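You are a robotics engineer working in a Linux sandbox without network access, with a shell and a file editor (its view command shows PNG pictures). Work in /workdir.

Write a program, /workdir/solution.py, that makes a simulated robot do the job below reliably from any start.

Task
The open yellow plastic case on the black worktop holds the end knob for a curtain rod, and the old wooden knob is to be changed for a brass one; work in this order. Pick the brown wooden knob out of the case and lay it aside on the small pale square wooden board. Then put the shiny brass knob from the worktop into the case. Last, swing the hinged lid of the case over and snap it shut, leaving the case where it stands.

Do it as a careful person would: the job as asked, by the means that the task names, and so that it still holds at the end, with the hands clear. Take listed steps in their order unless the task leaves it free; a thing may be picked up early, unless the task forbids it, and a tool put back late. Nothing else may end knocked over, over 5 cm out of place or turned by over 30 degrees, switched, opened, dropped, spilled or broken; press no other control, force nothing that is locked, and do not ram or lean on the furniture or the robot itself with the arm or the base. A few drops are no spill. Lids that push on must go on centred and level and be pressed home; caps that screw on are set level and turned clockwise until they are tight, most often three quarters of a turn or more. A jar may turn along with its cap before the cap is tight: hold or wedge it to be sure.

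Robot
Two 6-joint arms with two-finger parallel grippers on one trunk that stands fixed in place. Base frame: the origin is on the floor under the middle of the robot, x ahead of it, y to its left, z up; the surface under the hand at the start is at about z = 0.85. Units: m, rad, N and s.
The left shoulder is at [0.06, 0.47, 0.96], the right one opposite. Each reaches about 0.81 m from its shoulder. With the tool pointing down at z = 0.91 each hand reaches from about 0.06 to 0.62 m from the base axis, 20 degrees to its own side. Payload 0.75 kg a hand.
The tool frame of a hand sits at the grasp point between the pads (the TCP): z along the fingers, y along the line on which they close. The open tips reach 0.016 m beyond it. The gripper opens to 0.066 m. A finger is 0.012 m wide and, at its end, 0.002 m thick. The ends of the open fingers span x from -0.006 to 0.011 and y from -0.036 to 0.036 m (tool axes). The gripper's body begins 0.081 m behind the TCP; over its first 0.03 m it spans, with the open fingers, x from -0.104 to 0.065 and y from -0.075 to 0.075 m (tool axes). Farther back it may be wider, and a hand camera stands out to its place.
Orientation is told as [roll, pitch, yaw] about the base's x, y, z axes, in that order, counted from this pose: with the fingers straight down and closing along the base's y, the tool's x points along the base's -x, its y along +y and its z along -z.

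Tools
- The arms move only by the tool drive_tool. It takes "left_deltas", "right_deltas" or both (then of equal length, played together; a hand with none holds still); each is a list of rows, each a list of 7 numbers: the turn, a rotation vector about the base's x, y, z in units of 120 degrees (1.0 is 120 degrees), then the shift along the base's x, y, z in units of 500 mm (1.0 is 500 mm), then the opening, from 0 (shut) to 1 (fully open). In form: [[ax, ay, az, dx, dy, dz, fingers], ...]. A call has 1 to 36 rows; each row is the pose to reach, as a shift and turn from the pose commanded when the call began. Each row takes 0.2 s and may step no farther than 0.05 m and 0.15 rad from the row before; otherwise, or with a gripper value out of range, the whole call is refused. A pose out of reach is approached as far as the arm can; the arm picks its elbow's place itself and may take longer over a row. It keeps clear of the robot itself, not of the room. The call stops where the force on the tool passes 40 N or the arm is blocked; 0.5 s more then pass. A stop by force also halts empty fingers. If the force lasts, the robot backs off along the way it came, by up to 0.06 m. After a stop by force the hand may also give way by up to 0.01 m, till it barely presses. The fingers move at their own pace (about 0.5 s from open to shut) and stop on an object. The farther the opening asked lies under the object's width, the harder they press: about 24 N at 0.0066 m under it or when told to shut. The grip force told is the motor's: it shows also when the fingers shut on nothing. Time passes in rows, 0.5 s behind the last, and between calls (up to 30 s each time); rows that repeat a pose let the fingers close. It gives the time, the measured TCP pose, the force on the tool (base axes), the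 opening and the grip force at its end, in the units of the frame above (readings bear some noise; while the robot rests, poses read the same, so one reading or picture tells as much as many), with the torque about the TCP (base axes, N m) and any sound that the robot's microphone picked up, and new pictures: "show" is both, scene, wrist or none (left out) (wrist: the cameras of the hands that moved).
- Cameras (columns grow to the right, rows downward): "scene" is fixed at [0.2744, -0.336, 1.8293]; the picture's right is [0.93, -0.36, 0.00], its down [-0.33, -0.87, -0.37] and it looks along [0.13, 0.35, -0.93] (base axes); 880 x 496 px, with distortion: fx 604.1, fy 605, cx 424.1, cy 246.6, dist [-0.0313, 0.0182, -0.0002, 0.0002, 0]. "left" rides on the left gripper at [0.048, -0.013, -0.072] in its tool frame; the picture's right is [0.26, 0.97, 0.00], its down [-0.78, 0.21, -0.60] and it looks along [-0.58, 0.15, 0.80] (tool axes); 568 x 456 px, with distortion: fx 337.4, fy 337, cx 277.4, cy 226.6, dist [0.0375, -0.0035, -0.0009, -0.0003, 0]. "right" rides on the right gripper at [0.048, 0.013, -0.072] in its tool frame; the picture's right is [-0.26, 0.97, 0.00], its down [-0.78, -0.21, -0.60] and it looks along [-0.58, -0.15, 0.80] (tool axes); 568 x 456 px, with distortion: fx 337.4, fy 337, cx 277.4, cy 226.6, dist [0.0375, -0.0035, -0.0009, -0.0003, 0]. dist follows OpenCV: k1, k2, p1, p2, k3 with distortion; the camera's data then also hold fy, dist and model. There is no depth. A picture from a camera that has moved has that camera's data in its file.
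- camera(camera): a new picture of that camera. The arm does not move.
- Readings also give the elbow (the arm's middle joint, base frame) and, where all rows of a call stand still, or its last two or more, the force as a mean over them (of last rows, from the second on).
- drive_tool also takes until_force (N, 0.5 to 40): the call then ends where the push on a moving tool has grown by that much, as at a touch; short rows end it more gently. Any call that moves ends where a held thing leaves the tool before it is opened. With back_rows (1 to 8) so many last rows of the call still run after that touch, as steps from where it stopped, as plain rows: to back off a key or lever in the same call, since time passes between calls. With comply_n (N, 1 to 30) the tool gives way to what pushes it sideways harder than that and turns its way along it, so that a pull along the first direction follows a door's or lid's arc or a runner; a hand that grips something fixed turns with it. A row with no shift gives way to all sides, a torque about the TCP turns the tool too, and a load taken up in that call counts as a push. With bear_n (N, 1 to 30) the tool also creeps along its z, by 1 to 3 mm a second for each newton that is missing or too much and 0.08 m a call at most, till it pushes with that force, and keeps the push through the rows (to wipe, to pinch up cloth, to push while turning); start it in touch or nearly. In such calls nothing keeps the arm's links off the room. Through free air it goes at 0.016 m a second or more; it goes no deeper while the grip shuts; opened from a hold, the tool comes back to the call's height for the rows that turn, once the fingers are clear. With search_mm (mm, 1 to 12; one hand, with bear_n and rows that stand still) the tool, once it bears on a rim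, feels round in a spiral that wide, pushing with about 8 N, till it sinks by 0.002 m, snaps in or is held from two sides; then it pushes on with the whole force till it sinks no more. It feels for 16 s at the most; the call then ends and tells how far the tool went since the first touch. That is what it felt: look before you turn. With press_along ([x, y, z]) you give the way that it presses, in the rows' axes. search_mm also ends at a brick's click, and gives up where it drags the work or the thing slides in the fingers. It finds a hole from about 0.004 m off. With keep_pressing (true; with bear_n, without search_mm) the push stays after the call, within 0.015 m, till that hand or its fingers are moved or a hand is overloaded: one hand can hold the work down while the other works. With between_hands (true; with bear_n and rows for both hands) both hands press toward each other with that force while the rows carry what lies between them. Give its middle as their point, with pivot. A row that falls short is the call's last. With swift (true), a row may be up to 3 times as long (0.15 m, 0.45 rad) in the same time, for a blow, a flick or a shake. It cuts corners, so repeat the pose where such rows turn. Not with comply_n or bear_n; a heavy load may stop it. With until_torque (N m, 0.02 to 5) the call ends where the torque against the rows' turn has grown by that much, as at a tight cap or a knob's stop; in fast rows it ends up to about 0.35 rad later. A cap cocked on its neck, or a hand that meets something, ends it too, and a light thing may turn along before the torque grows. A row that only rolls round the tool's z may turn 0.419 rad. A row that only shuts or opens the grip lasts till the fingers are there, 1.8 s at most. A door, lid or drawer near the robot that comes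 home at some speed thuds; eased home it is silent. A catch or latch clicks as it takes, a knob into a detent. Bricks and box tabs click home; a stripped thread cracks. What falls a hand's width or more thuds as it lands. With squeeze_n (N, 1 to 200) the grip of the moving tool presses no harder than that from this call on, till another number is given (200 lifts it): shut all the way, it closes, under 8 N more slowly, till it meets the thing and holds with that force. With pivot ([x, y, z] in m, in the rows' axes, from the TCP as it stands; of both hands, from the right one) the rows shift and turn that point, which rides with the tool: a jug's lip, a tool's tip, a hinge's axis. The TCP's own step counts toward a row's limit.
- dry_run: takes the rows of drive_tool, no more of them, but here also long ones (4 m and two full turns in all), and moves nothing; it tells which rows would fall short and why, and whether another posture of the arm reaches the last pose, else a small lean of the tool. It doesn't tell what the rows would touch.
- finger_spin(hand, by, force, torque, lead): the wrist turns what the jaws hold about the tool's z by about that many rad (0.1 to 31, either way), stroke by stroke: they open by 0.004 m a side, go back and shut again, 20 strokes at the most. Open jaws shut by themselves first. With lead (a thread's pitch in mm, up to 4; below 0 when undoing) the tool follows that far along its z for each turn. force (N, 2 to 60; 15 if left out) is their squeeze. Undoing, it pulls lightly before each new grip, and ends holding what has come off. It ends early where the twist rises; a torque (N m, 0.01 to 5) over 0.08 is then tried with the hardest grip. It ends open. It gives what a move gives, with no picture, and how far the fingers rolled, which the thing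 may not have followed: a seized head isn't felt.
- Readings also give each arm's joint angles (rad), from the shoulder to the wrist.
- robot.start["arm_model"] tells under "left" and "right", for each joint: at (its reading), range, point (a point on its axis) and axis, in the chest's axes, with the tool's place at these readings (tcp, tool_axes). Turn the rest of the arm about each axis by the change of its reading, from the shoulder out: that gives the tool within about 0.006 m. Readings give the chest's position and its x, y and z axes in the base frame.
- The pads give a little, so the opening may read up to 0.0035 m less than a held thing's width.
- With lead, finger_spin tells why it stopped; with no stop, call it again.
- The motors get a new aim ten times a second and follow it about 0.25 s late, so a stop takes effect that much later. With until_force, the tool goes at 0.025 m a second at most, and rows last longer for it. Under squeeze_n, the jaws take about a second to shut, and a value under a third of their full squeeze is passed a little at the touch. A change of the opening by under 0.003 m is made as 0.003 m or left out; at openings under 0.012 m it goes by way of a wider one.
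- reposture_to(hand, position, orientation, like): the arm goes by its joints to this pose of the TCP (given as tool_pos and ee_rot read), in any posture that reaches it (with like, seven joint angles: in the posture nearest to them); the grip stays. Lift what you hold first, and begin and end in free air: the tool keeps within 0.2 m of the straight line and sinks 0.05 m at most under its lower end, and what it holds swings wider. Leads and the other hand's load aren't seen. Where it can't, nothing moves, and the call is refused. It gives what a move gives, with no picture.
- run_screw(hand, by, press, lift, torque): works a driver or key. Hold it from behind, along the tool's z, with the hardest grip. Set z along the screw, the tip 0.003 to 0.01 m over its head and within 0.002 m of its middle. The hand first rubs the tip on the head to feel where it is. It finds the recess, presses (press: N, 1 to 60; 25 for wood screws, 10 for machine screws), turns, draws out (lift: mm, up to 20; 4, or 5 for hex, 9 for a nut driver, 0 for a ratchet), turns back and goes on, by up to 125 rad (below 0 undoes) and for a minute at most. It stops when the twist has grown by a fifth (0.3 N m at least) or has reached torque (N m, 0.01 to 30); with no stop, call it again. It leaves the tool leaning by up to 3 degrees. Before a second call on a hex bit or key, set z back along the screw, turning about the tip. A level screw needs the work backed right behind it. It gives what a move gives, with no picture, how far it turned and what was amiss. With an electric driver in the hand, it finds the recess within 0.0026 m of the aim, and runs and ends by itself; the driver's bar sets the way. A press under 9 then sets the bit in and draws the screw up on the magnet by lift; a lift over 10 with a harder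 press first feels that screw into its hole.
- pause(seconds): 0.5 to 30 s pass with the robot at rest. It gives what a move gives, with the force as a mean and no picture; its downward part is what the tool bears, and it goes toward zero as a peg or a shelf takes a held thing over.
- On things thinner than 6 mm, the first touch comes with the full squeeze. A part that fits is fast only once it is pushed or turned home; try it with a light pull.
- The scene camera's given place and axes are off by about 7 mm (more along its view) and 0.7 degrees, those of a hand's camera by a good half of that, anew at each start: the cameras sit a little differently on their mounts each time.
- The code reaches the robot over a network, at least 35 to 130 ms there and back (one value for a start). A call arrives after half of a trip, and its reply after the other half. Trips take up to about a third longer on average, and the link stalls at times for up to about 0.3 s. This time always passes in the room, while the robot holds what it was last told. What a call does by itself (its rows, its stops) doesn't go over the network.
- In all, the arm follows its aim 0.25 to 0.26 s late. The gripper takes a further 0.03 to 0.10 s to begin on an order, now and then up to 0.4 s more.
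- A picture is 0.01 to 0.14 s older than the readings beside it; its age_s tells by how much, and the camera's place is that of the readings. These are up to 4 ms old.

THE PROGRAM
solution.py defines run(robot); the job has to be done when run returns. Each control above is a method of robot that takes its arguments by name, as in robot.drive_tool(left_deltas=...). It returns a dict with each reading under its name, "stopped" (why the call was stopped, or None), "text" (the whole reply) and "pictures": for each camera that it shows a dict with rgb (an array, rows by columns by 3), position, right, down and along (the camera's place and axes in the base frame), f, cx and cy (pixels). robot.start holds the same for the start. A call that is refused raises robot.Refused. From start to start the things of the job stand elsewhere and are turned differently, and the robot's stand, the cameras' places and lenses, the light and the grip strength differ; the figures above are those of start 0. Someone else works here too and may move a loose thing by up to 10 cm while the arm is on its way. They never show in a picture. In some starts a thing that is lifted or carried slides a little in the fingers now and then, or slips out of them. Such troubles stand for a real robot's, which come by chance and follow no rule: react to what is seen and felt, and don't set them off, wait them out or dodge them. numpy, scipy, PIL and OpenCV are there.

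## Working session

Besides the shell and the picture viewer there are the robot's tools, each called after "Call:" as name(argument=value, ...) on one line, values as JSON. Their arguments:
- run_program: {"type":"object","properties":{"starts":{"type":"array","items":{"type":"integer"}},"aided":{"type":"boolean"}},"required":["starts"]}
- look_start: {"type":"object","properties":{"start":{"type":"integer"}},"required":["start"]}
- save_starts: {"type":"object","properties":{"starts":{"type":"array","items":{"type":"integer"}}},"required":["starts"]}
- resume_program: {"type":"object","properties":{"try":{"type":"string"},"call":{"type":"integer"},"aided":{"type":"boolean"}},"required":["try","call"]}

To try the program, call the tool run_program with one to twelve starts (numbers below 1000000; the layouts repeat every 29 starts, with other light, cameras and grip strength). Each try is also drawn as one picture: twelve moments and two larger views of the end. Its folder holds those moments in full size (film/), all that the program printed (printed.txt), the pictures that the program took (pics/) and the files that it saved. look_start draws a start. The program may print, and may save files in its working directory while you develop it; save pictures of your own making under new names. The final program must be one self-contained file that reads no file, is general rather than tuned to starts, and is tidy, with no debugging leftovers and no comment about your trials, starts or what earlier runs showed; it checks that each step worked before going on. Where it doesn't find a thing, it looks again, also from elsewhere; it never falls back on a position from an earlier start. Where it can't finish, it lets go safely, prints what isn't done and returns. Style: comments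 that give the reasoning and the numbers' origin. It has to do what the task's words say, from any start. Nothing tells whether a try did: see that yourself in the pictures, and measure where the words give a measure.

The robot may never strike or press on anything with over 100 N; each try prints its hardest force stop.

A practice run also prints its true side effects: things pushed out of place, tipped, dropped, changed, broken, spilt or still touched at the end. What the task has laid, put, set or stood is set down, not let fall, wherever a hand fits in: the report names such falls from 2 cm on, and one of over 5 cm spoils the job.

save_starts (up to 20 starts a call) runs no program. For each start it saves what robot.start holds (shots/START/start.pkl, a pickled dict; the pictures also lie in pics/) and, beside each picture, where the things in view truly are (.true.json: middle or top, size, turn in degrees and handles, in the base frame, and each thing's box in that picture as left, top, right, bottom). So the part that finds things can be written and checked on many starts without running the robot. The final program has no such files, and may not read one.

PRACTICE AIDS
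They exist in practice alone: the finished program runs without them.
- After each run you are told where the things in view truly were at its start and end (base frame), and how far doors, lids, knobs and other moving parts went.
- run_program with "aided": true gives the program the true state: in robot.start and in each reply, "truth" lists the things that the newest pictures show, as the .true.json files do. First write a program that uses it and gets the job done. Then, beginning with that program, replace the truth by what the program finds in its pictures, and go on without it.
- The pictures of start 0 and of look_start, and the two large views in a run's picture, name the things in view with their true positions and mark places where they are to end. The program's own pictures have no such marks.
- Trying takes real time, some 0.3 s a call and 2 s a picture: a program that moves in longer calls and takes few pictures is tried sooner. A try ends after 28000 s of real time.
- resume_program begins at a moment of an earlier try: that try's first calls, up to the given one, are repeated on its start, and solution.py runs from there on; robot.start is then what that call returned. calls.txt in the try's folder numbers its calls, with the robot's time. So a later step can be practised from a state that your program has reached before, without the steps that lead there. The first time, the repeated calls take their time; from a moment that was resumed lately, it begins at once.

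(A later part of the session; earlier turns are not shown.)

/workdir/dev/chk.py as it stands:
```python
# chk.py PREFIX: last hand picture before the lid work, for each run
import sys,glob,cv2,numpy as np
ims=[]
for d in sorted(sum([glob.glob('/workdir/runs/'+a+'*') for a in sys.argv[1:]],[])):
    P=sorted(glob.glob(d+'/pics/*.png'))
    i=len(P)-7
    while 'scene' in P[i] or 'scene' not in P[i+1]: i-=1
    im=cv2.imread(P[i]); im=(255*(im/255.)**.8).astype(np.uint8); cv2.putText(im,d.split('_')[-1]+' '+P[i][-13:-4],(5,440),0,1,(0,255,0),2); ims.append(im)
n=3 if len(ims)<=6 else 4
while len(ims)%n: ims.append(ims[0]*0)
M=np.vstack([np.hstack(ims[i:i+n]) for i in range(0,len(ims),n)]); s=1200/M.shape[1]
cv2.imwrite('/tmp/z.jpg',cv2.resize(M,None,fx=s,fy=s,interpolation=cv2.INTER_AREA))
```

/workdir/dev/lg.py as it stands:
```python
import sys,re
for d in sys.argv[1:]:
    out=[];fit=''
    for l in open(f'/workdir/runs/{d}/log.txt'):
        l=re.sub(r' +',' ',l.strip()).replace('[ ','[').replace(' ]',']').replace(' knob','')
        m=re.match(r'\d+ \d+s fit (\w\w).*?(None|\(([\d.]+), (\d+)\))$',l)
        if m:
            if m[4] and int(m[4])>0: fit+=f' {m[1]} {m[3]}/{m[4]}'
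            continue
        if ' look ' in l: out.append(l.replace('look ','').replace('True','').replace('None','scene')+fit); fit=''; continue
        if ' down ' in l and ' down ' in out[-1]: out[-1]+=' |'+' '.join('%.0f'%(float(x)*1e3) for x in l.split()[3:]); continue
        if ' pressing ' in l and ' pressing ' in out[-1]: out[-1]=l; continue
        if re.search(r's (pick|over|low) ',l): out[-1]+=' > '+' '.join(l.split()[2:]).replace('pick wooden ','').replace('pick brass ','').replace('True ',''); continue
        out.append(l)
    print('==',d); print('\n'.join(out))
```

Call:
run_program(starts=[76,105,79,108,95,97])

```text
start 76: the program ran to its end; ended at 130 s after 78 calls; force stops 0; side effects: none; picture: runs/020_start76/film.png
truly, at the start (base frame, m): cabinet knob middle [0.55, 0.0, 0.868], turned -90.0 degrees; ash test square middle [0.332, -0.193, 0.856], turned -157.0 degrees; cabinet knob middle [0.364, 0.281, 0.864], turned -6.0 degrees; lunch box middle [0.55, 0.0, 0.871], turned 0.0 degrees; lunch box lid middle [0.55, 0.112, 0.96], turned to 105.0 degrees (shut 0.0, open 105.0); timber moisture meter switch middle [0.596, 0.245, 0.885], turned to -0.0 degrees (shut 0.0, open 50.0); driver pack release button middle [0.579, 0.348, 0.887], slid to -0.0 (shut 0.0, open 0.004); timber moisture meter middle [0.626, 0.245, 0.863], turned 0.0 degrees; cordless tool battery pack middle [0.589, 0.404, 0.887], turned -90.0 degrees
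truly, at the end (base frame, m): cabinet knob middle [0.336, -0.193, 0.876], turned -130.0 degrees; ash test square middle [0.332, -0.193, 0.856], turned -157.0 degrees; lunch box middle [0.551, 0.0, 0.872], turned 0.0 degrees; lunch box lid middle [0.551, -0.002, 0.917], turned to -0.0 degrees (shut 0.0, open 105.0); rail with started screws third screw middle [0.555, -0.5, 0.905], slid to 0.0 (shut 0.0, open 0.022); rail with started screws second screw middle [0.555, -0.44, 0.905], slid to 0.0 (shut 0.0, open 0.022); rail with started screws first screw middle [0.555, -0.38, 0.905], slid to 0.0 (shut 0.0, open 0.022); dusty laminate panel middle [0.4, -0.72, 0.859], turned -90.0 degrees; rail with started screws middle [0.555, -0.44, 0.87], turned -90.0 degrees; cordless tool battery pack middle [0.589, 0.404, 0.887], turned -90.0 degrees; driver pack release button middle [0.579, 0.348, 0.887], slid to -0.0 (shut 0.0, open 0.004)
truly, parts that move: lunch box lid turns from 0 (shut) to 105 (open) degrees: 105 at the start, -0 to 105 on the way, -0 at the end; timber moisture meter switch turns from 0 (shut) to 50 (open) degrees: -0 at the start, -0 to -0 on the way, -0 at the end; driver pack release button slides from 0 (shut) to 4 (open) mm: -0 at the start, -0 to -0 on the way, -0 at the end; rail with started screws third screw slides from 0 (shut) to 22 (open) mm: 0 at the start, 0 to 0 on the way, 0 at the end; worktop second top drawer slides from 0 (shut) to 367 (open) mm: 0 at the start, 0 to 0 on the way, 0 at the end; worktop second middle drawer slides from 0 (shut) to 367 (open) mm: 0 at the start, 0 to 0 on the way, 0 at the end; worktop first top drawer slides from 0 (shut) to 367 (open) mm: 0 at the start, 0 to 0 on the way, 0 at the end; cordless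 screwdriver trigger slides from 0 (shut) to 7 (open) mm: -0 at the start, -0 to -0 on the way, -0 at the end
Done: wooden knob on the board, brass knob in the case, lid snapped shut.

start 105: the program ran to its end; ended at 133 s after 81 calls; force stops 0; side effects: none; picture: runs/020_start105/film.png
truly, at the start (base frame, m): cabinet knob middle [0.55, 0.0, 0.868], turned -90.0 degrees; ash test square middle [0.332, -0.193, 0.856], turned -158.0 degrees; cabinet knob middle [0.364, 0.281, 0.864], turned -6.0 degrees; lunch box middle [0.55, 0.0, 0.871], turned 0.0 degrees; lunch box lid middle [0.55, 0.112, 0.96], turned to 105.0 degrees (shut 0.0, open 105.0); timber moisture meter switch middle [0.596, 0.245, 0.885], turned to -0.0 degrees (shut 0.0, open 50.0)
truly, at the end (base frame, m): cabinet knob middle [0.336, -0.191, 0.876], turned -128.0 degrees; ash test square middle [0.332, -0.193, 0.856], turned -158.0 degrees; lunch box middle [0.551, 0.0, 0.872], turned 0.0 degrees; lunch box lid middle [0.551, -0.003, 0.917], turned to -0.0 degrees (shut 0.0, open 105.0); rail with started screws third screw middle [0.555, -0.5, 0.905], slid to 0.0 (shut 0.0, open 0.022); rail with started screws second screw middle [0.555, -0.44, 0.905], slid to 0.0 (shut 0.0, open 0.022); rail with started screws first screw middle [0.555, -0.38, 0.905], slid to 0.0 (shut 0.0, open 0.022); dusty laminate panel middle [0.4, -0.72, 0.859], turned -90.0 degrees; rail with started screws middle [0.555, -0.44, 0.87], turned -90.0 degrees; cordless tool battery pack middle [0.589, 0.404, 0.887], turned -90.0 degrees; driver pack release button middle [0.579, 0.348, 0.887], slid to -0.0 (shut 0.0, open 0.004)
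truly, parts that move: lunch box lid turns from 0 (shut) to 105 (open) degrees: 105 at the start, -0 to 105 on the way, -0 at the end; timber moisture meter switch turns from 0 (shut) to 50 (open) degrees: -0 at the start, -0 to -0 on the way, -0 at the end; driver pack release button slides from 0 (shut) to 4 (open) mm: -0 at the start, -0 to -0 on the way, -0 at the end; laser distance meter measure button slides from 0 (shut) to 5 (open) mm: -0 at the start, -0 to -0 on the way, -0 at the end; rail with started screws third screw slides from 0 (shut) to 22 (open) mm: 0 at the start, 0 to 0 on the way, 0 at the end; worktop second top drawer slides from 0 (shut) to 367 (open) mm: 0 at the start, 0 to 0 on the way, 0 at the end; worktop first top drawer slides from 0 (shut) to 367 (open) mm: 0 at the start, 0 to 0 on the way, 0 at the end; worktop second middle drawer slides from 0 (shut) to 367 (open) mm: 0 at the start, 0 to 0 on the way, 0 at the end
Done: wooden knob on the board, brass knob in the case, lid snapped shut.

start 79: the program ran to its end; ended at 163 s after 92 calls; force stops 0; side effects: none; picture: runs/020_start79/film.png
truly, at the start (base frame, m): cabinet knob middle [0.55, 0.0, 0.868], turned -90.0 degrees; ash test square middle [0.479, -0.245, 0.856], turned -101.0 degrees; cabinet knob middle [0.344, 0.151, 0.864], turned 78.0 degrees; lunch box middle [0.55, 0.0, 0.871], turned 0.0 degrees; lunch box lid middle [0.55, 0.112, 0.96], turned to 105.0 degrees (shut 0.0, open 105.0); timber moisture meter switch middle [0.596, 0.245, 0.885], turned to -0.0 degrees (shut 0.0, open 50.0)
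truly, at the end (base frame, m): cabinet knob middle [0.485, -0.244, 0.876], turned -135.0 degrees; ash test square middle [0.479, -0.245, 0.856], turned -101.0 degrees; lunch box middle [0.549, -0.01, 0.872], turned 3.0 degrees; lunch box lid middle [0.55, -0.013, 0.917], turned to -0.0 degrees (shut 0.0, open 105.0); rail with started screws second screw middle [0.555, -0.44, 0.905], slid to 0.0 (shut 0.0, open 0.022); rail with started screws third screw middle [0.555, -0.5, 0.905], slid to 0.0 (shut 0.0, open 0.022); rail with started screws first screw middle [0.555, -0.38, 0.905], slid to 0.0 (shut 0.0, open 0.022); dusty laminate panel middle [0.4, -0.72, 0.859], turned -90.0 degrees; rail with started screws middle [0.555, -0.44, 0.87], turned -90.0 degrees; cordless tool battery pack middle [0.589, 0.404, 0.887], turned -90.0 degrees; driver pack release button middle [0.579, 0.348, 0.887], slid to -0.0 (shut 0.0, open 0.004)
truly, parts that move: lunch box lid turns from 0 (shut) to 105 (open) degrees: 105 at the start, -0 to 105 on the way, -0 at the end; timber moisture meter switch turns from 0 (shut) to 50 (open) degrees: -0 at the start, -0 to -0 on the way, -0 at the end; driver pack release button slides from 0 (shut) to 4 (open) mm: -0 at the start, -0 to -0 on the way, -0 at the end; laser distance meter measure button slides from 0 (shut) to 5 (open) mm: -0 at the start, -0 to -0 on the way, -0 at the end; rail with started screws second screw slides from 0 (shut) to 22 (open) mm: 0 at the start, 0 to 0 on the way, 0 at the end; rail with started screws first screw slides from 0 (shut) to 22 (open) mm: 0 at the start, 0 to 0 on the way, 0 at the end; worktop second top drawer slides from 0 (shut) to 367 (open) mm: 0 at the start, 0 to 0 on the way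, 0 at the end; worktop first top drawer slides from 0 (shut) to 367 (open) mm: 0 at the start, 0 to 0 on the way, 0 at the end
Done: wooden knob on the board, brass knob in the case, lid snapped shut.

start 108: the program ran to its end; ended at 214 s after 114 calls; force stops 0; side effects: none; picture: runs/020_start108/film.png
truly, at the start (base frame, m): cabinet knob middle [0.55, 0.0, 0.868], turned -90.0 degrees; ash test square middle [0.479, -0.245, 0.856], turned -101.0 degrees; cabinet knob middle [0.344, 0.151, 0.864], turned 78.0 degrees; lunch box middle [0.55, 0.0, 0.871], turned 0.0 degrees; lunch box lid middle [0.55, 0.112, 0.96], turned to 105.0 degrees (shut 0.0, open 105.0); timber moisture meter switch middle [0.596, 0.245, 0.885], turned to -0.0 degrees (shut 0.0, open 50.0)
truly, at the end (base frame, m): cabinet knob middle [0.482, -0.252, 0.876], turned -93.0 degrees; ash test square middle [0.48, -0.245, 0.856], turned -101.0 degrees; lunch box middle [0.551, 0.001, 0.872], turned 0.0 degrees; lunch box lid middle [0.551, -0.001, 0.917], turned to -0.0 degrees (shut 0.0, open 105.0); rail with started screws third screw middle [0.555, -0.5, 0.905], slid to 0.0 (shut 0.0, open 0.022); rail with started screws second screw middle [0.555, -0.44, 0.905], slid to 0.0 (shut 0.0, open 0.022); rail with started screws first screw middle [0.555, -0.38, 0.905], slid to 0.0 (shut 0.0, open 0.022); dusty laminate panel middle [0.4, -0.72, 0.859], turned -90.0 degrees; rail with started screws middle [0.555, -0.44, 0.87], turned -90.0 degrees; cordless tool battery pack middle [0.589, 0.404, 0.887], turned -90.0 degrees; driver pack release button middle [0.579, 0.348, 0.887], slid to -0.0 (shut 0.0, open 0.004)
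truly, parts that move: lunch box lid turns from 0 (shut) to 105 (open) degrees: 105 at the start, -0 to 105 on the way, -0 at the end; timber moisture meter switch turns from 0 (shut) to 50 (open) degrees: -0 at the start, -0 to -0 on the way, -0 at the end; driver pack release button slides from 0 (shut) to 4 (open) mm: -0 at the start, -0 to -0 on the way, -0 at the end; laser distance meter measure button slides from 0 (shut) to 5 (open) mm: -0 at the start, -0 to -0 on the way, -0 at the end; rail with started screws third screw slides from 0 (shut) to 22 (open) mm: 0 at the start, 0 to 0 on the way, 0 at the end; rail with started screws first screw slides from 0 (shut) to 22 (open) mm: 0 at the start, 0 to 0 on the way, 0 at the end; worktop second top drawer slides from 0 (shut) to 367 (open) mm: 0 at the start, 0 to 0 on the way, 0 at the end; worktop second middle drawer slides from 0 (shut) to 367 (open) mm: 0 at the start, 0 to 0 on the way, 0 at the end
Stopped while moving the brass knob: stopped in row 8 (right hand): the held thing left the tool; the commanded pose is now the measured one
Done: wooden knob on the board, brass knob in the case, lid snapped shut.

start 95: the program ran to its end; ended at 142 s after 80 calls; force stops 0; side effects: none; picture: runs/020_start95/film.png
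truly, at the start (base frame, m): cabinet knob middle [0.55, 0.05, 0.868], turned -90.0 degrees; ash test square middle [0.381, -0.245, 0.856], turned -163.0 degrees; cabinet knob middle [0.509, 0.355, 0.864], turned 67.0 degrees; lunch box middle [0.55, 0.05, 0.871], turned 0.0 degrees; lunch box lid middle [0.55, 0.162, 0.96], turned to 105.0 degrees (shut 0.0, open 105.0); rail with started screws first screw middle [0.555, -0.33, 0.905], slid to 0.0 (shut 0.0, open 0.022)
truly, at the end (base frame, m): cabinet knob middle [0.377, -0.243, 0.876], turned -79.0 degrees; ash test square middle [0.382, -0.244, 0.856], turned -162.0 degrees; lunch box middle [0.551, 0.049, 0.872], turned 0.0 degrees; lunch box lid middle [0.551, 0.046, 0.917], turned to -0.0 degrees (shut 0.0, open 105.0); dusty laminate panel middle [0.4, -0.67, 0.859], turned -90.0 degrees; rail with started screws third screw middle [0.555, -0.45, 0.905], slid to 0.0 (shut 0.0, open 0.022); rail with started screws second screw middle [0.555, -0.39, 0.905], slid to 0.0 (shut 0.0, open 0.022); rail with started screws first screw middle [0.555, -0.33, 0.905], slid to 0.0 (shut 0.0, open 0.022); rail with started screws middle [0.555, -0.39, 0.87], turned -90.0 degrees; driver pack release button middle [0.579, 0.398, 0.887], slid to -0.0 (shut 0.0, open 0.004); cordless tool battery pack middle [0.589, 0.454, 0.887], turned -90.0 degrees
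truly, parts that move: lunch box lid turns from 0 (shut) to 105 (open) degrees: 105 at the start, -0 to 105 on the way, -0 at the end; rail with started screws first screw slides from 0 (shut) to 22 (open) mm: 0 at the start, 0 to 0 on the way, 0 at the end; driver pack release button slides from 0 (shut) to 4 (open) mm: -0 at the start, -0 to -0 on the way, -0 at the end; rail with started screws third screw slides from 0 (shut) to 22 (open) mm: 0 at the start, 0 to 0 on the way, 0 at the end; rail with started screws second screw slides from 0 (shut) to 22 (open) mm: 0 at the start, 0 to 0 on the way, 0 at the end; worktop second top drawer slides from 0 (shut) to 367 (open) mm: 0 at the start, 0 to 0 on the way, 0 at the end; timber moisture meter switch turns from 0 (shut) to 50 (open) degrees: -0 at the start, -0 to -0 on the way, -0 at the end; worktop second middle drawer slides from 0 (shut) to 367 (open) mm: 0 at the start, 0 to 0 on the way, 0 at the end
Done: wooden knob on the board, brass knob in the case, lid snapped shut.

start 97: the program ran to its end; ended at 159 s after 95 calls; force stops 0; side effects: none; picture: runs/020_start97/film.png
truly, at the start (base frame, m): cabinet knob middle [0.5, 0.0, 0.868], turned -90.0 degrees; ash test square middle [0.364, -0.199, 0.856], turned 123.0 degrees; cabinet knob middle [0.314, 0.215, 0.864], turned 178.0 degrees; lunch box middle [0.5, 0.0, 0.871], turned 0.0 degrees; lunch box lid middle [0.5, 0.112, 0.96], turned to 105.0 degrees (shut 0.0, open 105.0); timber moisture meter switch middle [0.546, 0.245, 0.885], turned to -0.0 degrees (shut 0.0, open 50.0); driver pack release button middle [0.529, 0.348, 0.887], slid to -0.0 (shut 0.0, open 0.004); timber moisture meter middle [0.576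, 0.245, 0.863], turned 0.0 degrees; cordless tool battery pack middle [0.539, 0.404, 0.887], turned -90.0 degrees; rail with started screws first screw middle [0.505, -0.38, 0.905], slid to 0.0 (shut 0.0, open 0.022)
truly, at the end (base frame, m): cabinet knob middle [0.36, -0.205, 0.876], turned -141.0 degrees; ash test square middle [0.363, -0.2, 0.856], turned 123.0 degrees; lunch box middle [0.503, 0.001, 0.872], turned 0.0 degrees; lunch box lid middle [0.503, -0.001, 0.917], turned to -0.0 degrees (shut 0.0, open 105.0); rail with started screws second screw middle [0.505, -0.44, 0.905], slid to 0.0 (shut 0.0, open 0.022); rail with started screws third screw middle [0.505, -0.5, 0.905], slid to 0.0 (shut 0.0, open 0.022); rail with started screws first screw middle [0.505, -0.38, 0.905], slid to 0.0 (shut 0.0, open 0.022); rail with started screws middle [0.505, -0.44, 0.87], turned -90.0 degrees; dusty laminate panel middle [0.35, -0.72, 0.859], turned -90.0 degrees; cordless tool battery pack middle [0.539, 0.404, 0.887], turned -90.0 degrees; driver pack release button middle [0.529, 0.348, 0.887], slid to -0.0 (shut 0.0, open 0.004); laser distance meter measure button middle [0.555, 0.54, 0.881], slid to -0.0 (shut 0.0, open 0.005); laser distance meter middle [0.57, 0.54, 0.863], turned 0.0 degrees
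truly, parts that move: lunch box lid turns from 0 (shut) to 105 (open) degrees: 105 at the start, -0 to 105 on the way, -0 at the end; timber moisture meter switch turns from 0 (shut) to 50 (open) degrees: -0 at the start, -0 to -0 on the way, -0 at the end; driver pack release button slides from 0 (shut) to 4 (open) mm: -0 at the start, -0 to -0 on the way, -0 at the end; rail with started screws first screw slides from 0 (shut) to 22 (open) mm: 0 at the start, 0 to 0 on the way, 0 at the end; laser distance meter measure button slides from 0 (shut) to 5 (open) mm: -0 at the start, -0 to -0 on the way, -0 at the end; rail with started screws third screw slides from 0 (shut) to 22 (open) mm: 0 at the start, 0 to 0 on the way, 0 at the end; rail with started screws second screw slides from 0 (shut) to 22 (open) mm: 0 at the start, 0 to 0 on the way, 0 at the end; worktop second top drawer slides from 0 (shut) to 367 (open) mm: 0 at the start, 0 to 0 on the way, 0 at the end
Done: wooden knob on the board, brass knob in the case, lid snapped shut.
```

```bash
cd /workdir; ls; ls runs | tail -8; python3 dev/chk.py 020; python3 dev/lg.py runs/020_start79 2>&1 | head -80
```

```text
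dev
dump.py
mk.sh
mont.py
pics
runs
shots
solution.py
solution_cat.py
src
start0
truth.py
019_start76
019_start91
020_start105
020_start108
020_start76
020_start79
020_start95
020_start97
Traceback (most recent call last):
  File "/workdir/dev/lg.py", line 4, in <module>
    for l in open(f'/workdir/runs/{d}/log.txt'):
             ~~~~^^^^^^^^^^^^^^^^^^^^^^^^^^^^^^
FileNotFoundError: [Errno 2] No such file or directory: '/workdir/runs/runs/020_start79/log.txt'
```

```bash
cd /workdir; cat mk.sh; cat src/10_head.py src/20_arm.py
```

```text
#!/bin/bash
# mk.sh truth|dev|final
cd /workdir
case $1 in
truth) cat src/10_head.py src/20_arm.py src/30_things.py dev/eyes_truth.py src/50_plan.py src/60_job.py dev/wrap.py > solution.py;;
dev) cat src/*.py dev/wrap.py > solution.py;;
final) cat src/*.py | grep -v '^ *log(' > solution.py;;
esac
python3 -c "import ast;ast.parse(open('solution.py').read())"
"""Change the knob in the yellow case and snap its lid shut.

The fixed camera tells roughly where things are. Each hand camera is first calibrated on the
outline of its own fingers; after that, fitting the known shapes of the case, the board and
the knobs to a picture tells where the hand truly is among them, which the joint readings
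tell only to some millimetres and degrees. Grasps are chosen by reach and by the room that
the whole hand has beside the case and its lid.
"""
from collections import Counter, namedtuple
from functools import lru_cache
from itertools import product

import cv2
import numpy as np
from scipy.linalg import block_diag
from scipy.spatial import ConvexHull
from scipy.spatial.transform import Rotation

ORIGIN, UP = np.zeros(3), np.array([0.0, 0.0, 1.0])
TABLE = 0.85            # height of the worktop, as given


class GiveUp(Exception):
    """A step cannot be finished; the text tells which."""


def unit(v):
    return v / np.linalg.norm(v, axis=-1, keepdims=True)


def turn(vector):
    return Rotation.from_rotvec(vector).as_matrix()


def turn_between(a, b):
    """The rotation vector, in base axes, that takes orientation a to b."""
    return Rotation.from_matrix(b @ a.T).as_rotvec()


def squared_up(matrix):
    """The nearest true rotation to axes that were rounded for printing."""
    u, _, v = np.linalg.svd(matrix)
    return u @ v


FINGERS_DOWN = np.diag([-1.0, 1.0, -1.0])


def attitude(heading, tilt, roll=0.0):
    """Tool axes with the fingers leaning by `tilt` toward `heading`, and by `roll` sideways."""
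    return Rotation.from_euler("yxz", [-tilt, roll, heading]).as_matrix() @ FINGERS_DOWN


# ------------------------------------------------------------------------------ the arms

JOINTS = [0, 1, 3, 4, 5, 6]         # the third entry of the readings is no joint on this arm
# How far each joint trails its command by friction (rad): half the step that a reversal
# of the command needs before the joint moves again.
FRICTION = np.array([0.0025, 0.017, 0.0065, 0.0035, 0.004, 0.001])
FULL_OPENING = 0.066
ROW_SHIFT, ROW_TURN, MOST_ROWS = 0.048, 0.145, 36       # just inside drive_tool's limits
# The left hand's camera in the tool frame: its place, and its right, down and along.
CAMERA_PLACE = np.array([0.0484, -0.0128, -0.0719])
CAMERA_AXES = squared_up(np.array([[0.256, 0.9667, 0.0], [-0.7758, 0.2054, -0.5966],
                                   [-0.5767, 0.1527, 0.8025]]).T)


def camera_mount(side):
    """Place and axes of a hand's camera as designed; the right is the left's mirror image."""
    mirror = np.diag([1.0, 1.0 if side == "left" else -1.0, 1.0])
    return mirror @ CAMERA_PLACE, mirror @ CAMERA_AXES * [mirror[1, 1], 1, 1]


class Arm:
    """One arm: its kinematics and moves to true poses, with friction and sag allowed for."""

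    def __init__(self, robot, side):
        self.robot, self.side = robot, side
        model = robot.start["arm_model"][side]
        chest = np.array(robot.start["chest position"])
        self.zero = np.array(model["at"])[JOINTS]
        self.limits = np.array(model["range"])[JOINTS]
        self.points = np.array(model["point"])[JOINTS] + chest
        self.axes = unit(np.array(model["axis"])[JOINTS])
        self.tcp = np.array(model["tcp"]) + chest
        self.tool = squared_up(np.array(model["tool_axes"]).T)
        self.shoulder, elbow, wrist = self.points[[1, 2, 4]]
        self.upper_arm = np.linalg.norm(elbow - self.shoulder)
        self.forearm = np.linalg.norm(wrist - elbow)
        self.hand_length = np.linalg.norm(self.tcp - wrist)
        self.reading = robot.start
        self.aim = self.read_pose()         # the pose last commanded
        self.sag = np.zeros(6)              # command minus reading, friction apart
        self.slack = np.zeros(6)            # -1..1: the way that each joint last moved
        self.shift = np.zeros(3)            # true pose minus reading, as last seen
        self.twist = np.eye(3)
        self.opening = FULL_OPENING
        self.heard_click = False

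    def read(self, name):
        return np.array(self.reading[f"{self.side}_{name}"])

    def read_pose(self):
        axes = Rotation.from_euler("xyz", self.read("ee_rot")).as_matrix() @ FINGERS_DOWN
        return self.read("tool_pos"), axes

    def pose(self):
        """The best estimate of the true pose of the TCP."""
        p, axes = self.read_pose()
        return p + self.shift, self.twist @ axes

    def holds(self):
        """Whether the fingers press on something: with 20 N or more, on a neck 12 mm thick or more."""
        return self.read("gripper_force") > 5 and self.read("width") > 0.007

    def joints(self):
        return self.read("joint angles")[JOINTS]

    def forward(self, q):
        """TCP, tool axes and Jacobian at the joint angles q."""
        spin, offset = np.eye(3), np.zeros(3)
        axes, points = [], []
        steps = turn(self.axes * (q - self.zero)[:, None])
        for axis, point, step in zip(self.axes, self.points, steps):
            axes.append(spin @ axis)
            points.append(spin @ point + offset)
            offset = offset + spin @ (point - step @ point)
            spin = spin @ step
        p, axes = spin @ self.tcp + offset, np.array(axes)
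        return p, spin @ self.tool, np.r_[np.cross(axes, p - np.array(points)).T, axes.T]

    def inverse(self, p, axes, q):
        """Joint angles near q for a pose; damped, so that a straight joint does no harm."""
        for _ in range(20):
            at, facing, jacobian = self.forward(q)
            miss = np.r_[p - at, turn_between(facing, axes)]
            if np.abs(miss).max() < 2e-4:
                break
            step = np.linalg.solve(jacobian.T @ jacobian + 2e-4 * np.eye(6), jacobian.T @ miss)
            q = q + np.clip(step, -0.3, 0.3)
        return q

    def trailing(self, q, slack):
        """Command minus pose (shift, turn) that friction asks for at q."""
        return self.forward(q)[2] @ (slack * FRICTION)

    def commands(self, waypoints, step):
        """Poses to command, row by row, so that the tool truly runs through the waypoints."""
        p, axes = self.read_pose()
        q, slack, poses = self.inverse(p, axes, self.joints()), self.slack, []
        for goal, facing in waypoints:
            goal, facing = goal - self.shift, self.twist.T @ facing
            swing = turn_between(axes, facing)
            n = int(max(np.linalg.norm(goal - p) / step, np.linalg.norm(swing) / (3.5 * step))) + 1
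            for part in np.arange(1, n + 1) / n:
                at, way = p + part * (goal - p), turn(part * swing) @ axes
                q, before = self.inverse(at, way, q), q
                # A joint that has to move by 4 mrad is taken across its whole dead band.
                slack = np.clip(slack + (q - before) / 0.002, -1, 1)
                lead = self.sag + self.trailing(q, slack)
                poses.append((at + lead[:3], turn(lead[3:]) @ way))
            p, axes = goal, facing
        return poses, slack

    def play(self, poses):
        """Send commanded poses as rows, in as many calls as they need."""
        rows, (p, axes) = [], self.aim
        for goal, facing in poses:
            swing = turn_between(axes, facing)
            n = int(max(np.linalg.norm(goal - p) / ROW_SHIFT, np.linalg.norm(swing) / ROW_TURN)) + 1
            rows += [(p + i / n * (goal - p), turn(i / n * swing) @ axes) for i in range(1, n + 1)]
            p, axes = goal, facing
        for first in range(0, len(rows), MOST_ROWS):
            batch, (p, axes) = rows[first:first + MOST_ROWS], self.aim
            deltas = [[*(turn_between(axes, facing) / np.radians(120)), *((goal - p) / 0.5),
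                       self.opening / FULL_OPENING] for goal, facing in batch]
            self.reading = self.robot.drive_tool(**{f"{self.side}_deltas": deltas})
            self.aim = batch[-1]
            self.heard_click |= "click" in str(self.reading.get("heard"))
            if self.reading["stopped"] or "out of reach" in self.reading["text"]:
                return self.start_afresh()
        return True

    def start_afresh(self):
        """After a move that failed, the robot holds the pose it has, not the one commanded."""
        self.aim, self.sag, self.slack = self.read_pose(), np.zeros(6), np.zeros(6)
        return False

    def move(self, *waypoints, step=0.03, free=True):
        """Go through true poses at `step` metres a row; False if stopped or not arrived.

        After a `free` move, one that touches nothing, what is left of the error is sag.
        """
        poses, self.slack = self.commands(waypoints, step)
        if not self.play(poses + poses[-1:]):
            # At full stretch the last few millimetres may be missing, which does no harm.
            miss = np.linalg.norm(self.pose()[0] - waypoints[-1][0])
            return not self.reading["stopped"] and miss < 0.012
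        if free:
            p, axes = self.read_pose()
            lead = np.r_[self.aim[0] - p, turn_between(axes, self.aim[1])]
            sag = lead - self.trailing(self.joints(), self.slack)
            # Sag changes by up to 15 mm and a few degrees from one posture to another.
            if np.linalg.norm(sag[:3] - self.sag[:3]) > 0.035 or np.linalg.norm(sag[3:] - self.sag[3:]) > 0.2:
                return self.start_afresh()
            self.sag = sag
        return True

    def nudge(self, shift):
        """Shift the command alone, whatever the hand does."""
        return self.play([(self.aim[0] + shift, self.aim[1])] * 2)

    def set_fingers(self, opening):
        """Open or shut in place; four rows (0.8 s) outlast the fingers' 0.5 s of travel."""
        self.opening = opening
        return self.play([self.aim] * 4)
```

```bash
cd /workdir; python3 dev/lg.py 020_start79 2>&1 | head -80; cat src/30_things.py
```

```text
== 020_start79
3 7s scene yellow case  ye 0.97/108 pa 0.94/80
4 7s scene pale board  ye 0.96/107 pa 0.94/80
5 7s scene wooden  ye 0.97/108 pa 0.93/80 wo 0.8/28
5 7s plan wooden [0.551 0.006 0. 0. 0.004] right 5.2813 [34. 36. 0. -11.] 0.038 0.066 pale board [-0. -0. 0.]
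7 16s right wooden  ye 0.75/111 wo 0.92/75 > [-7.8 -6.5 94.7] [0.552 0.005 0. 0. 0.004] [1.3 7.4 0.7] [-0.4 -0.9 2.8]
9 18s right follow wo 0.96/76 > [-1.6 -1.6 53.4] [0.552 0.005 0. 0. 0.004] [1.2 8.5 -0.2] [-0.4 -0.9 2.8]
11 20s right follow wo 0.9/82 > [-1.3 0.1 19.3] [0.552 0.005 0. 0. 0.004] [2.1 8.7 -0.1] [-0.4 -0.9 2.9]
13 22s right follow wo 0.86/79 > [-1.2 0.9 0.2] [0.552 0.005 0. 0. 0.004] [2.2 8.8 0.1] [-0.4 -1. 2.9]
14 24s width 0.028
18 31s right pale board  pa 1.0/32 > over pale board 0.0166 [0.483 -0.239 -0.184] [1.8 8.4 1.8] [-0.7 -0.6 3.4]
20 33s right pale board  pa 0.99/34 > low [2. 8.9 2.] [-0.4 -0.1 3.4]
22 36s down 0.0029 0.0013 |3 5
27 42s right wooden  ye 0.0/1 pa 1.0/44 wo 0.89/75
29 46s scene brass  ye 0.95/108 pa 0.93/80 br 0.81/28
29 46s plan brass [0.345 0.155 0. 0. 0.] right 4.7722 [66. 36. 0. 34.] 0.066 0.038 yellow case [-0. 0. 0.]
31 58s right brass  ye 0.86/7 br 0.92/74 > [-14.3 -2.6 103.9] [0.347 0.156 0. 0. 0.] [1.8 6.9 6.7] [-1.1 -0.1 3.5]
34 59s right brass  br 0.07/77 br 0.86/81 > [-52. 3.6 89.9] [0.37 0.212 0. 0. 0.] [1.9 7.5 7.6] [-1.4 -0.4 3.5]
36 61s right brass  ye 0.99/2 br 0.88/81
36 61s plan brass [0.369 0.211 0. 0. 0.] left 8.5711 [10. 44. 0. 5.] 0.066 0.066 yellow case [-0.035 0. 0.]
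40 79s left brass  ye 0.01/9 br 0.79/81 > [-9.5 11.2 114.1] [0.375 0.228 0. 0. 0.] [1.9 7.7 3.4] [-0.1 0.6 0.]
43 81s left brass  br 0.58/80 br 0.61/83 > [-2.6 -2.5 52.1] [0.376 0.225 0. 0. 0.] [3.1 8. 0.] [0.3 1.1 0.1]
45 85s left follow br 0.63/82 > [-1.7 -2.6 19.] [0.376 0.225 0. 0. 0.] [2.9 9.8 -1.3] [0.3 1. 0.2]
47 87s left follow br 0.74/83 > [-1.2 -2.6 -0.5] [0.376 0.225 0. 0. 0.] [2.7 11.1 -1.7] [0.4 1. 0.1]
48 89s width 0.028
54 98s left yellow case False ye 0.38/45
55 98s scene yellow case  ye 0.89/108 pa 0.94/80 > over yellow case 0.0025 [0.551 0.006 0.009 1.83] [2.7 11.1 -1.7] [0.4 1. 0.1]
57 101s left yellow case False ye 0.2/18 > low [2.7 11.1 -1.7] [0.4 1. 0.1]
59 104s down -0.0009 0.0 |-2 3 |-5 0 |-5 4 |-6 8
67 113s left brass  ye 0.82/99 br 0.73/79
71 122s scene yellow case  ye 0.97/106 pa 0.95/80
71 122s lid [0.549 -0.005 0.056] 105.0338
72 127s best left 0.4813 [0.484 0.18 1.037] [0.28 -0.578 -0.766]
73 127s left yellow case  ye 0.94/51 pa 0.31/57
78 138s scene yellow case  ye 0.98/81 pa 0.94/80
78 138s lid [0.55 -0.004 0.057] 3.6859
79 143s best right 0.6938 [0.548 -0.051 0.997] [0.402 0.345 -0.848]
80 143s right yellow case  ye 0.95/46
83 148s pressing 0.015 [1.3 1.5 8.8] [1.6 0.8 14.] None
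84 150s !! None click
84 150s pressing 0.025 [2.3 1. 5.] [-10. -7. 12.8] click
87 157s scene yellow case  ye 0.96/82 pa 0.96/80
87 157s lid [0.552 -0.004 0.054] 3.1523
88 157s scene wooden  ye 0.97/80 pa 0.96/80 wo 0.93/29
92 163s cpu 32.2246
# ---------------------------------------------------------------------------- the things
# Each thing is a few convex bodies, given by their corners. The sizes were measured by
# fitting these bodies to the outlines in close pictures. A pose is x, y, yaw; for the case
# there follows the angle of its lid, for a knob how far its axis leans from upright and
# the height above the worktop of what it rests on.

def block(xs, ys, zs):
    return np.array([[x, y, z] for x in xs for y in ys for z in zs], float)


def rounded(half, radius, *levels):
    """A body with a rounded rectangle for its plan; each level is (inset, height)."""
    angle = (np.arange(4)[:, None] + np.linspace(0, 1, 6)).ravel() * np.pi / 2
    corner = np.repeat([[1, 1], [-1, 1], [-1, -1], [1, -1]], 6, axis=0) * (np.array(half) - radius)
    outward = np.c_[np.cos(angle), np.sin(angle)]
    return np.vstack([np.c_[corner + (radius - inset) * outward, np.full(24, height)]
                      for inset, height in levels])


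def lathe(*profile):
    """A round body from (radius, height) pairs."""
    angle = np.arange(24) * np.pi / 12
    return np.vstack([np.c_[r * np.cos(angle), r * np.sin(angle), np.full(24, z)]
                      for r, z in profile])


def plan_distance(points, half, radius=0.0):
    """Signed distance from a rounded rectangle, seen from above."""
    q = np.abs(points[..., :2]) - (np.array(half) - radius)
    return np.linalg.norm(np.maximum(q, 0), axis=-1) + np.minimum(q.max(-1), 0) - radius


def prism_distance(sideways, upward):
    """Signed distance from a prism, out of those from its sides and from its ends."""
    outside = np.hypot(np.maximum(sideways, 0), np.maximum(upward, 0))
    return outside + np.minimum(np.maximum(sideways, upward), 0)


class Thing:
    def __init__(self, name):
        self.name = name
        self.pose = None            # None while it has not been found

    def to_world(self, points, pose=None):
        x, y, yaw = (self.pose if pose is None else pose)[:3]
        return np.asarray(points) @ turn(UP * yaw).T + [x, y, TABLE]

    def to_own(self, points):
        x, y, yaw = self.pose[:3]
        return (points - np.array([x, y, TABLE])) @ turn(UP * yaw)


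class Board(Thing):
    HALF, SIZE, FLOOR = (0.065, 0.065), 0.13, 0.012
    FACE = block([-0.065, 0.065], [-0.065, 0.065], [0.0115, FLOOR])     # its sides look dark

    def bodies(self, pose):
        return [self.to_world(self.FACE, pose)]

    def inset(self, point):
        """How far inside the edge a point lies, seen from above."""
        return -plan_distance(self.to_own(point), self.HALF)

    def distance(self, points):
        own = self.to_own(points)
        return prism_distance(plan_distance(own, self.HALF), own[..., 2] - self.FLOOR)


class Case(Thing):
    """Its own frame: x along the hinge, y toward it, the origin under the middle."""
    HALF, SIZE, CORNER = (0.105, 0.069), 0.17, 0.025
    FLOOR, RIM, TOP = 0.004, 0.0425, 0.0735
    HINGE = np.array([0.0, 0.071, 0.044])
    WIDE_OPEN = np.radians(105)
    BASE = [rounded(HALF, CORNER, (0.0, 0.0422), (0.0062, 0.0033), (0.0088, 0.0)),
            block([-0.0241, 0.0241], [-0.0721, -0.065], [0.0237, 0.0421])]          # the catch
    LID = [rounded(HALF, CORNER, (0.0002, 0.0444), (0.0041, 0.0686), (0.0131, TOP)),
           block([-0.0339, 0.0339], [-0.0743, -0.069], [0.047, 0.0542])]            # its tab

    def swung(self, points, angle):
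        """Where points of the shut lid are when it is open by `angle`."""
        return (points - self.HINGE) @ turn([-angle, 0.0, 0.0]).T + self.HINGE

    def bodies(self, pose):
        lid = [self.swung(body, pose[3]) for body in self.LID]
        return [self.to_world(body, pose) for body in self.BASE + lid]

    def inset(self, point):
        return -plan_distance(self.to_own(point), self.HALF, self.CORNER)

    def lid_distance(self, points, angle):
        """From the lid, a shell 30 mm deep; its skin is taken as 6 mm thick to be safe."""
        own = self.swung(self.to_own(points), -angle)
        height = own[..., 2] - self.HINGE[2]
        side = plan_distance(own, self.HALF, self.CORNER) + np.clip(height, 0, 0.03) / 6
        return np.maximum(prism_distance(side, np.abs(height - 0.015) - 0.015),
                          np.minimum(-side, 0.03 - height) - 0.006)

    def wall_distance(self, points, keep=None):
        """From the walls, which are 3 mm thick and lean out by 1 in 6.

        For points that have to `keep` "in" or "out", all that lies beyond a wall is solid.
        """
        own = self.to_own(points)
        below_rim = self.RIM - own[..., 2]
        outside = plan_distance(own, self.HALF, self.CORNER) + np.maximum(below_rim, 0) / 6
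        inside = -outside - 0.003
        return prism_distance({"in": inside, "out": outside, None: np.maximum(inside, outside)}[keep],
                              -below_rim)

    def distance(self, points):
        return np.minimum(self.wall_distance(points), self.lid_distance(points, self.pose[3]))


class Knob(Thing):
    """A foot, a neck and a head; the pose is that of the middle of the head."""
    RADIUS, SIZE, HEAD = 0.0148, 0.03, 0.021
    BODIES = [lathe((0.011, 0.0), (0.011, 0.0014), (0.0061, 0.0055)),
              lathe((0.0061, 0.0055), (0.0061, 0.013)),
              lathe((0.0061, 0.013), (RADIUS, 0.0191), (0.0138, 0.0249), (0.001, 0.0278))]
    CORNERS = np.vstack(BODIES)
    # It can rest on its foot, on the rims of foot and head, or on the slope of its top.
    RESTS = np.radians([0.0, 79.0, 172.0])

    def leaning(self, points, pose):
        """Points of the upright knob, in the world."""
        lean = turn([0.0, pose[3], 0.0])
        lowest = ((self.CORNERS - UP * self.HEAD) @ lean[2]).min()
        return self.to_world((points - UP * self.HEAD) @ lean.T + UP * (pose[4] - lowest), pose)

    def bodies(self, pose):
        return [self.leaning(body, pose) for body in self.BODIES]

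    def head(self):
        """The point to hold it by: the middle of its head or, upside down, as high up its neck."""
        return self.leaning(UP * (self.HEAD if np.cos(self.pose[3]) > -0.7 else 0.007), self.pose)

    def lies(self):
        return np.sin(self.pose[3]) > 0.7

    def distance(self, points):
        return np.linalg.norm(points - self.leaning(UP * 0.015, self.pose), axis=-1) - 0.018


class Room:
    """What is known of the worktop."""
    # Other things are known only as patches in a map with 5 mm cells.
    MAP_CORNER, MAP_CELL, MAP_SIZE = np.array([0.1, -0.7]), 0.005, (160, 280)

    def __init__(self):
        self.case, self.board = Case("yellow case"), Board("pale board")
        self.wood, self.brass = Knob("wooden knob"), Knob("brass knob")
        self.clutter = np.full(self.MAP_SIZE, 1.0)      # distance from the nearest patch

    def known(self):
        return [t for t in (self.case, self.board, self.wood, self.brass) if t.pose is not None]

    def floor_at(self, xy):
        """Height above the worktop of what a knob at xy would rest on."""
        for thing in self.case, self.board:
            if thing.pose is not None and thing.inset(np.r_[xy[:2], TABLE]) > 0:
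                return thing.FLOOR
        return 0.0

    def clearance(self, points, but=()):
        """Least distance from the known things, over the last axis of the points."""
        distances = [t.distance(points).min(-1) for t in self.known() if t not in but]
        return np.min(distances + [np.ones(points.shape[:-2])], axis=0)

    def clutter_distance(self, points):
        """Heights cannot be seen; small tools lying on a bench are about 4 cm high."""
        cell = ((points[..., :2] - self.MAP_CORNER) / self.MAP_CELL).round().astype(int)
        cell = np.clip(cell, 0, np.array(self.MAP_SIZE) - 1)
        return prism_distance(self.clutter[cell[..., 0], cell[..., 1]], points[..., 2] - TABLE - 0.04)
```

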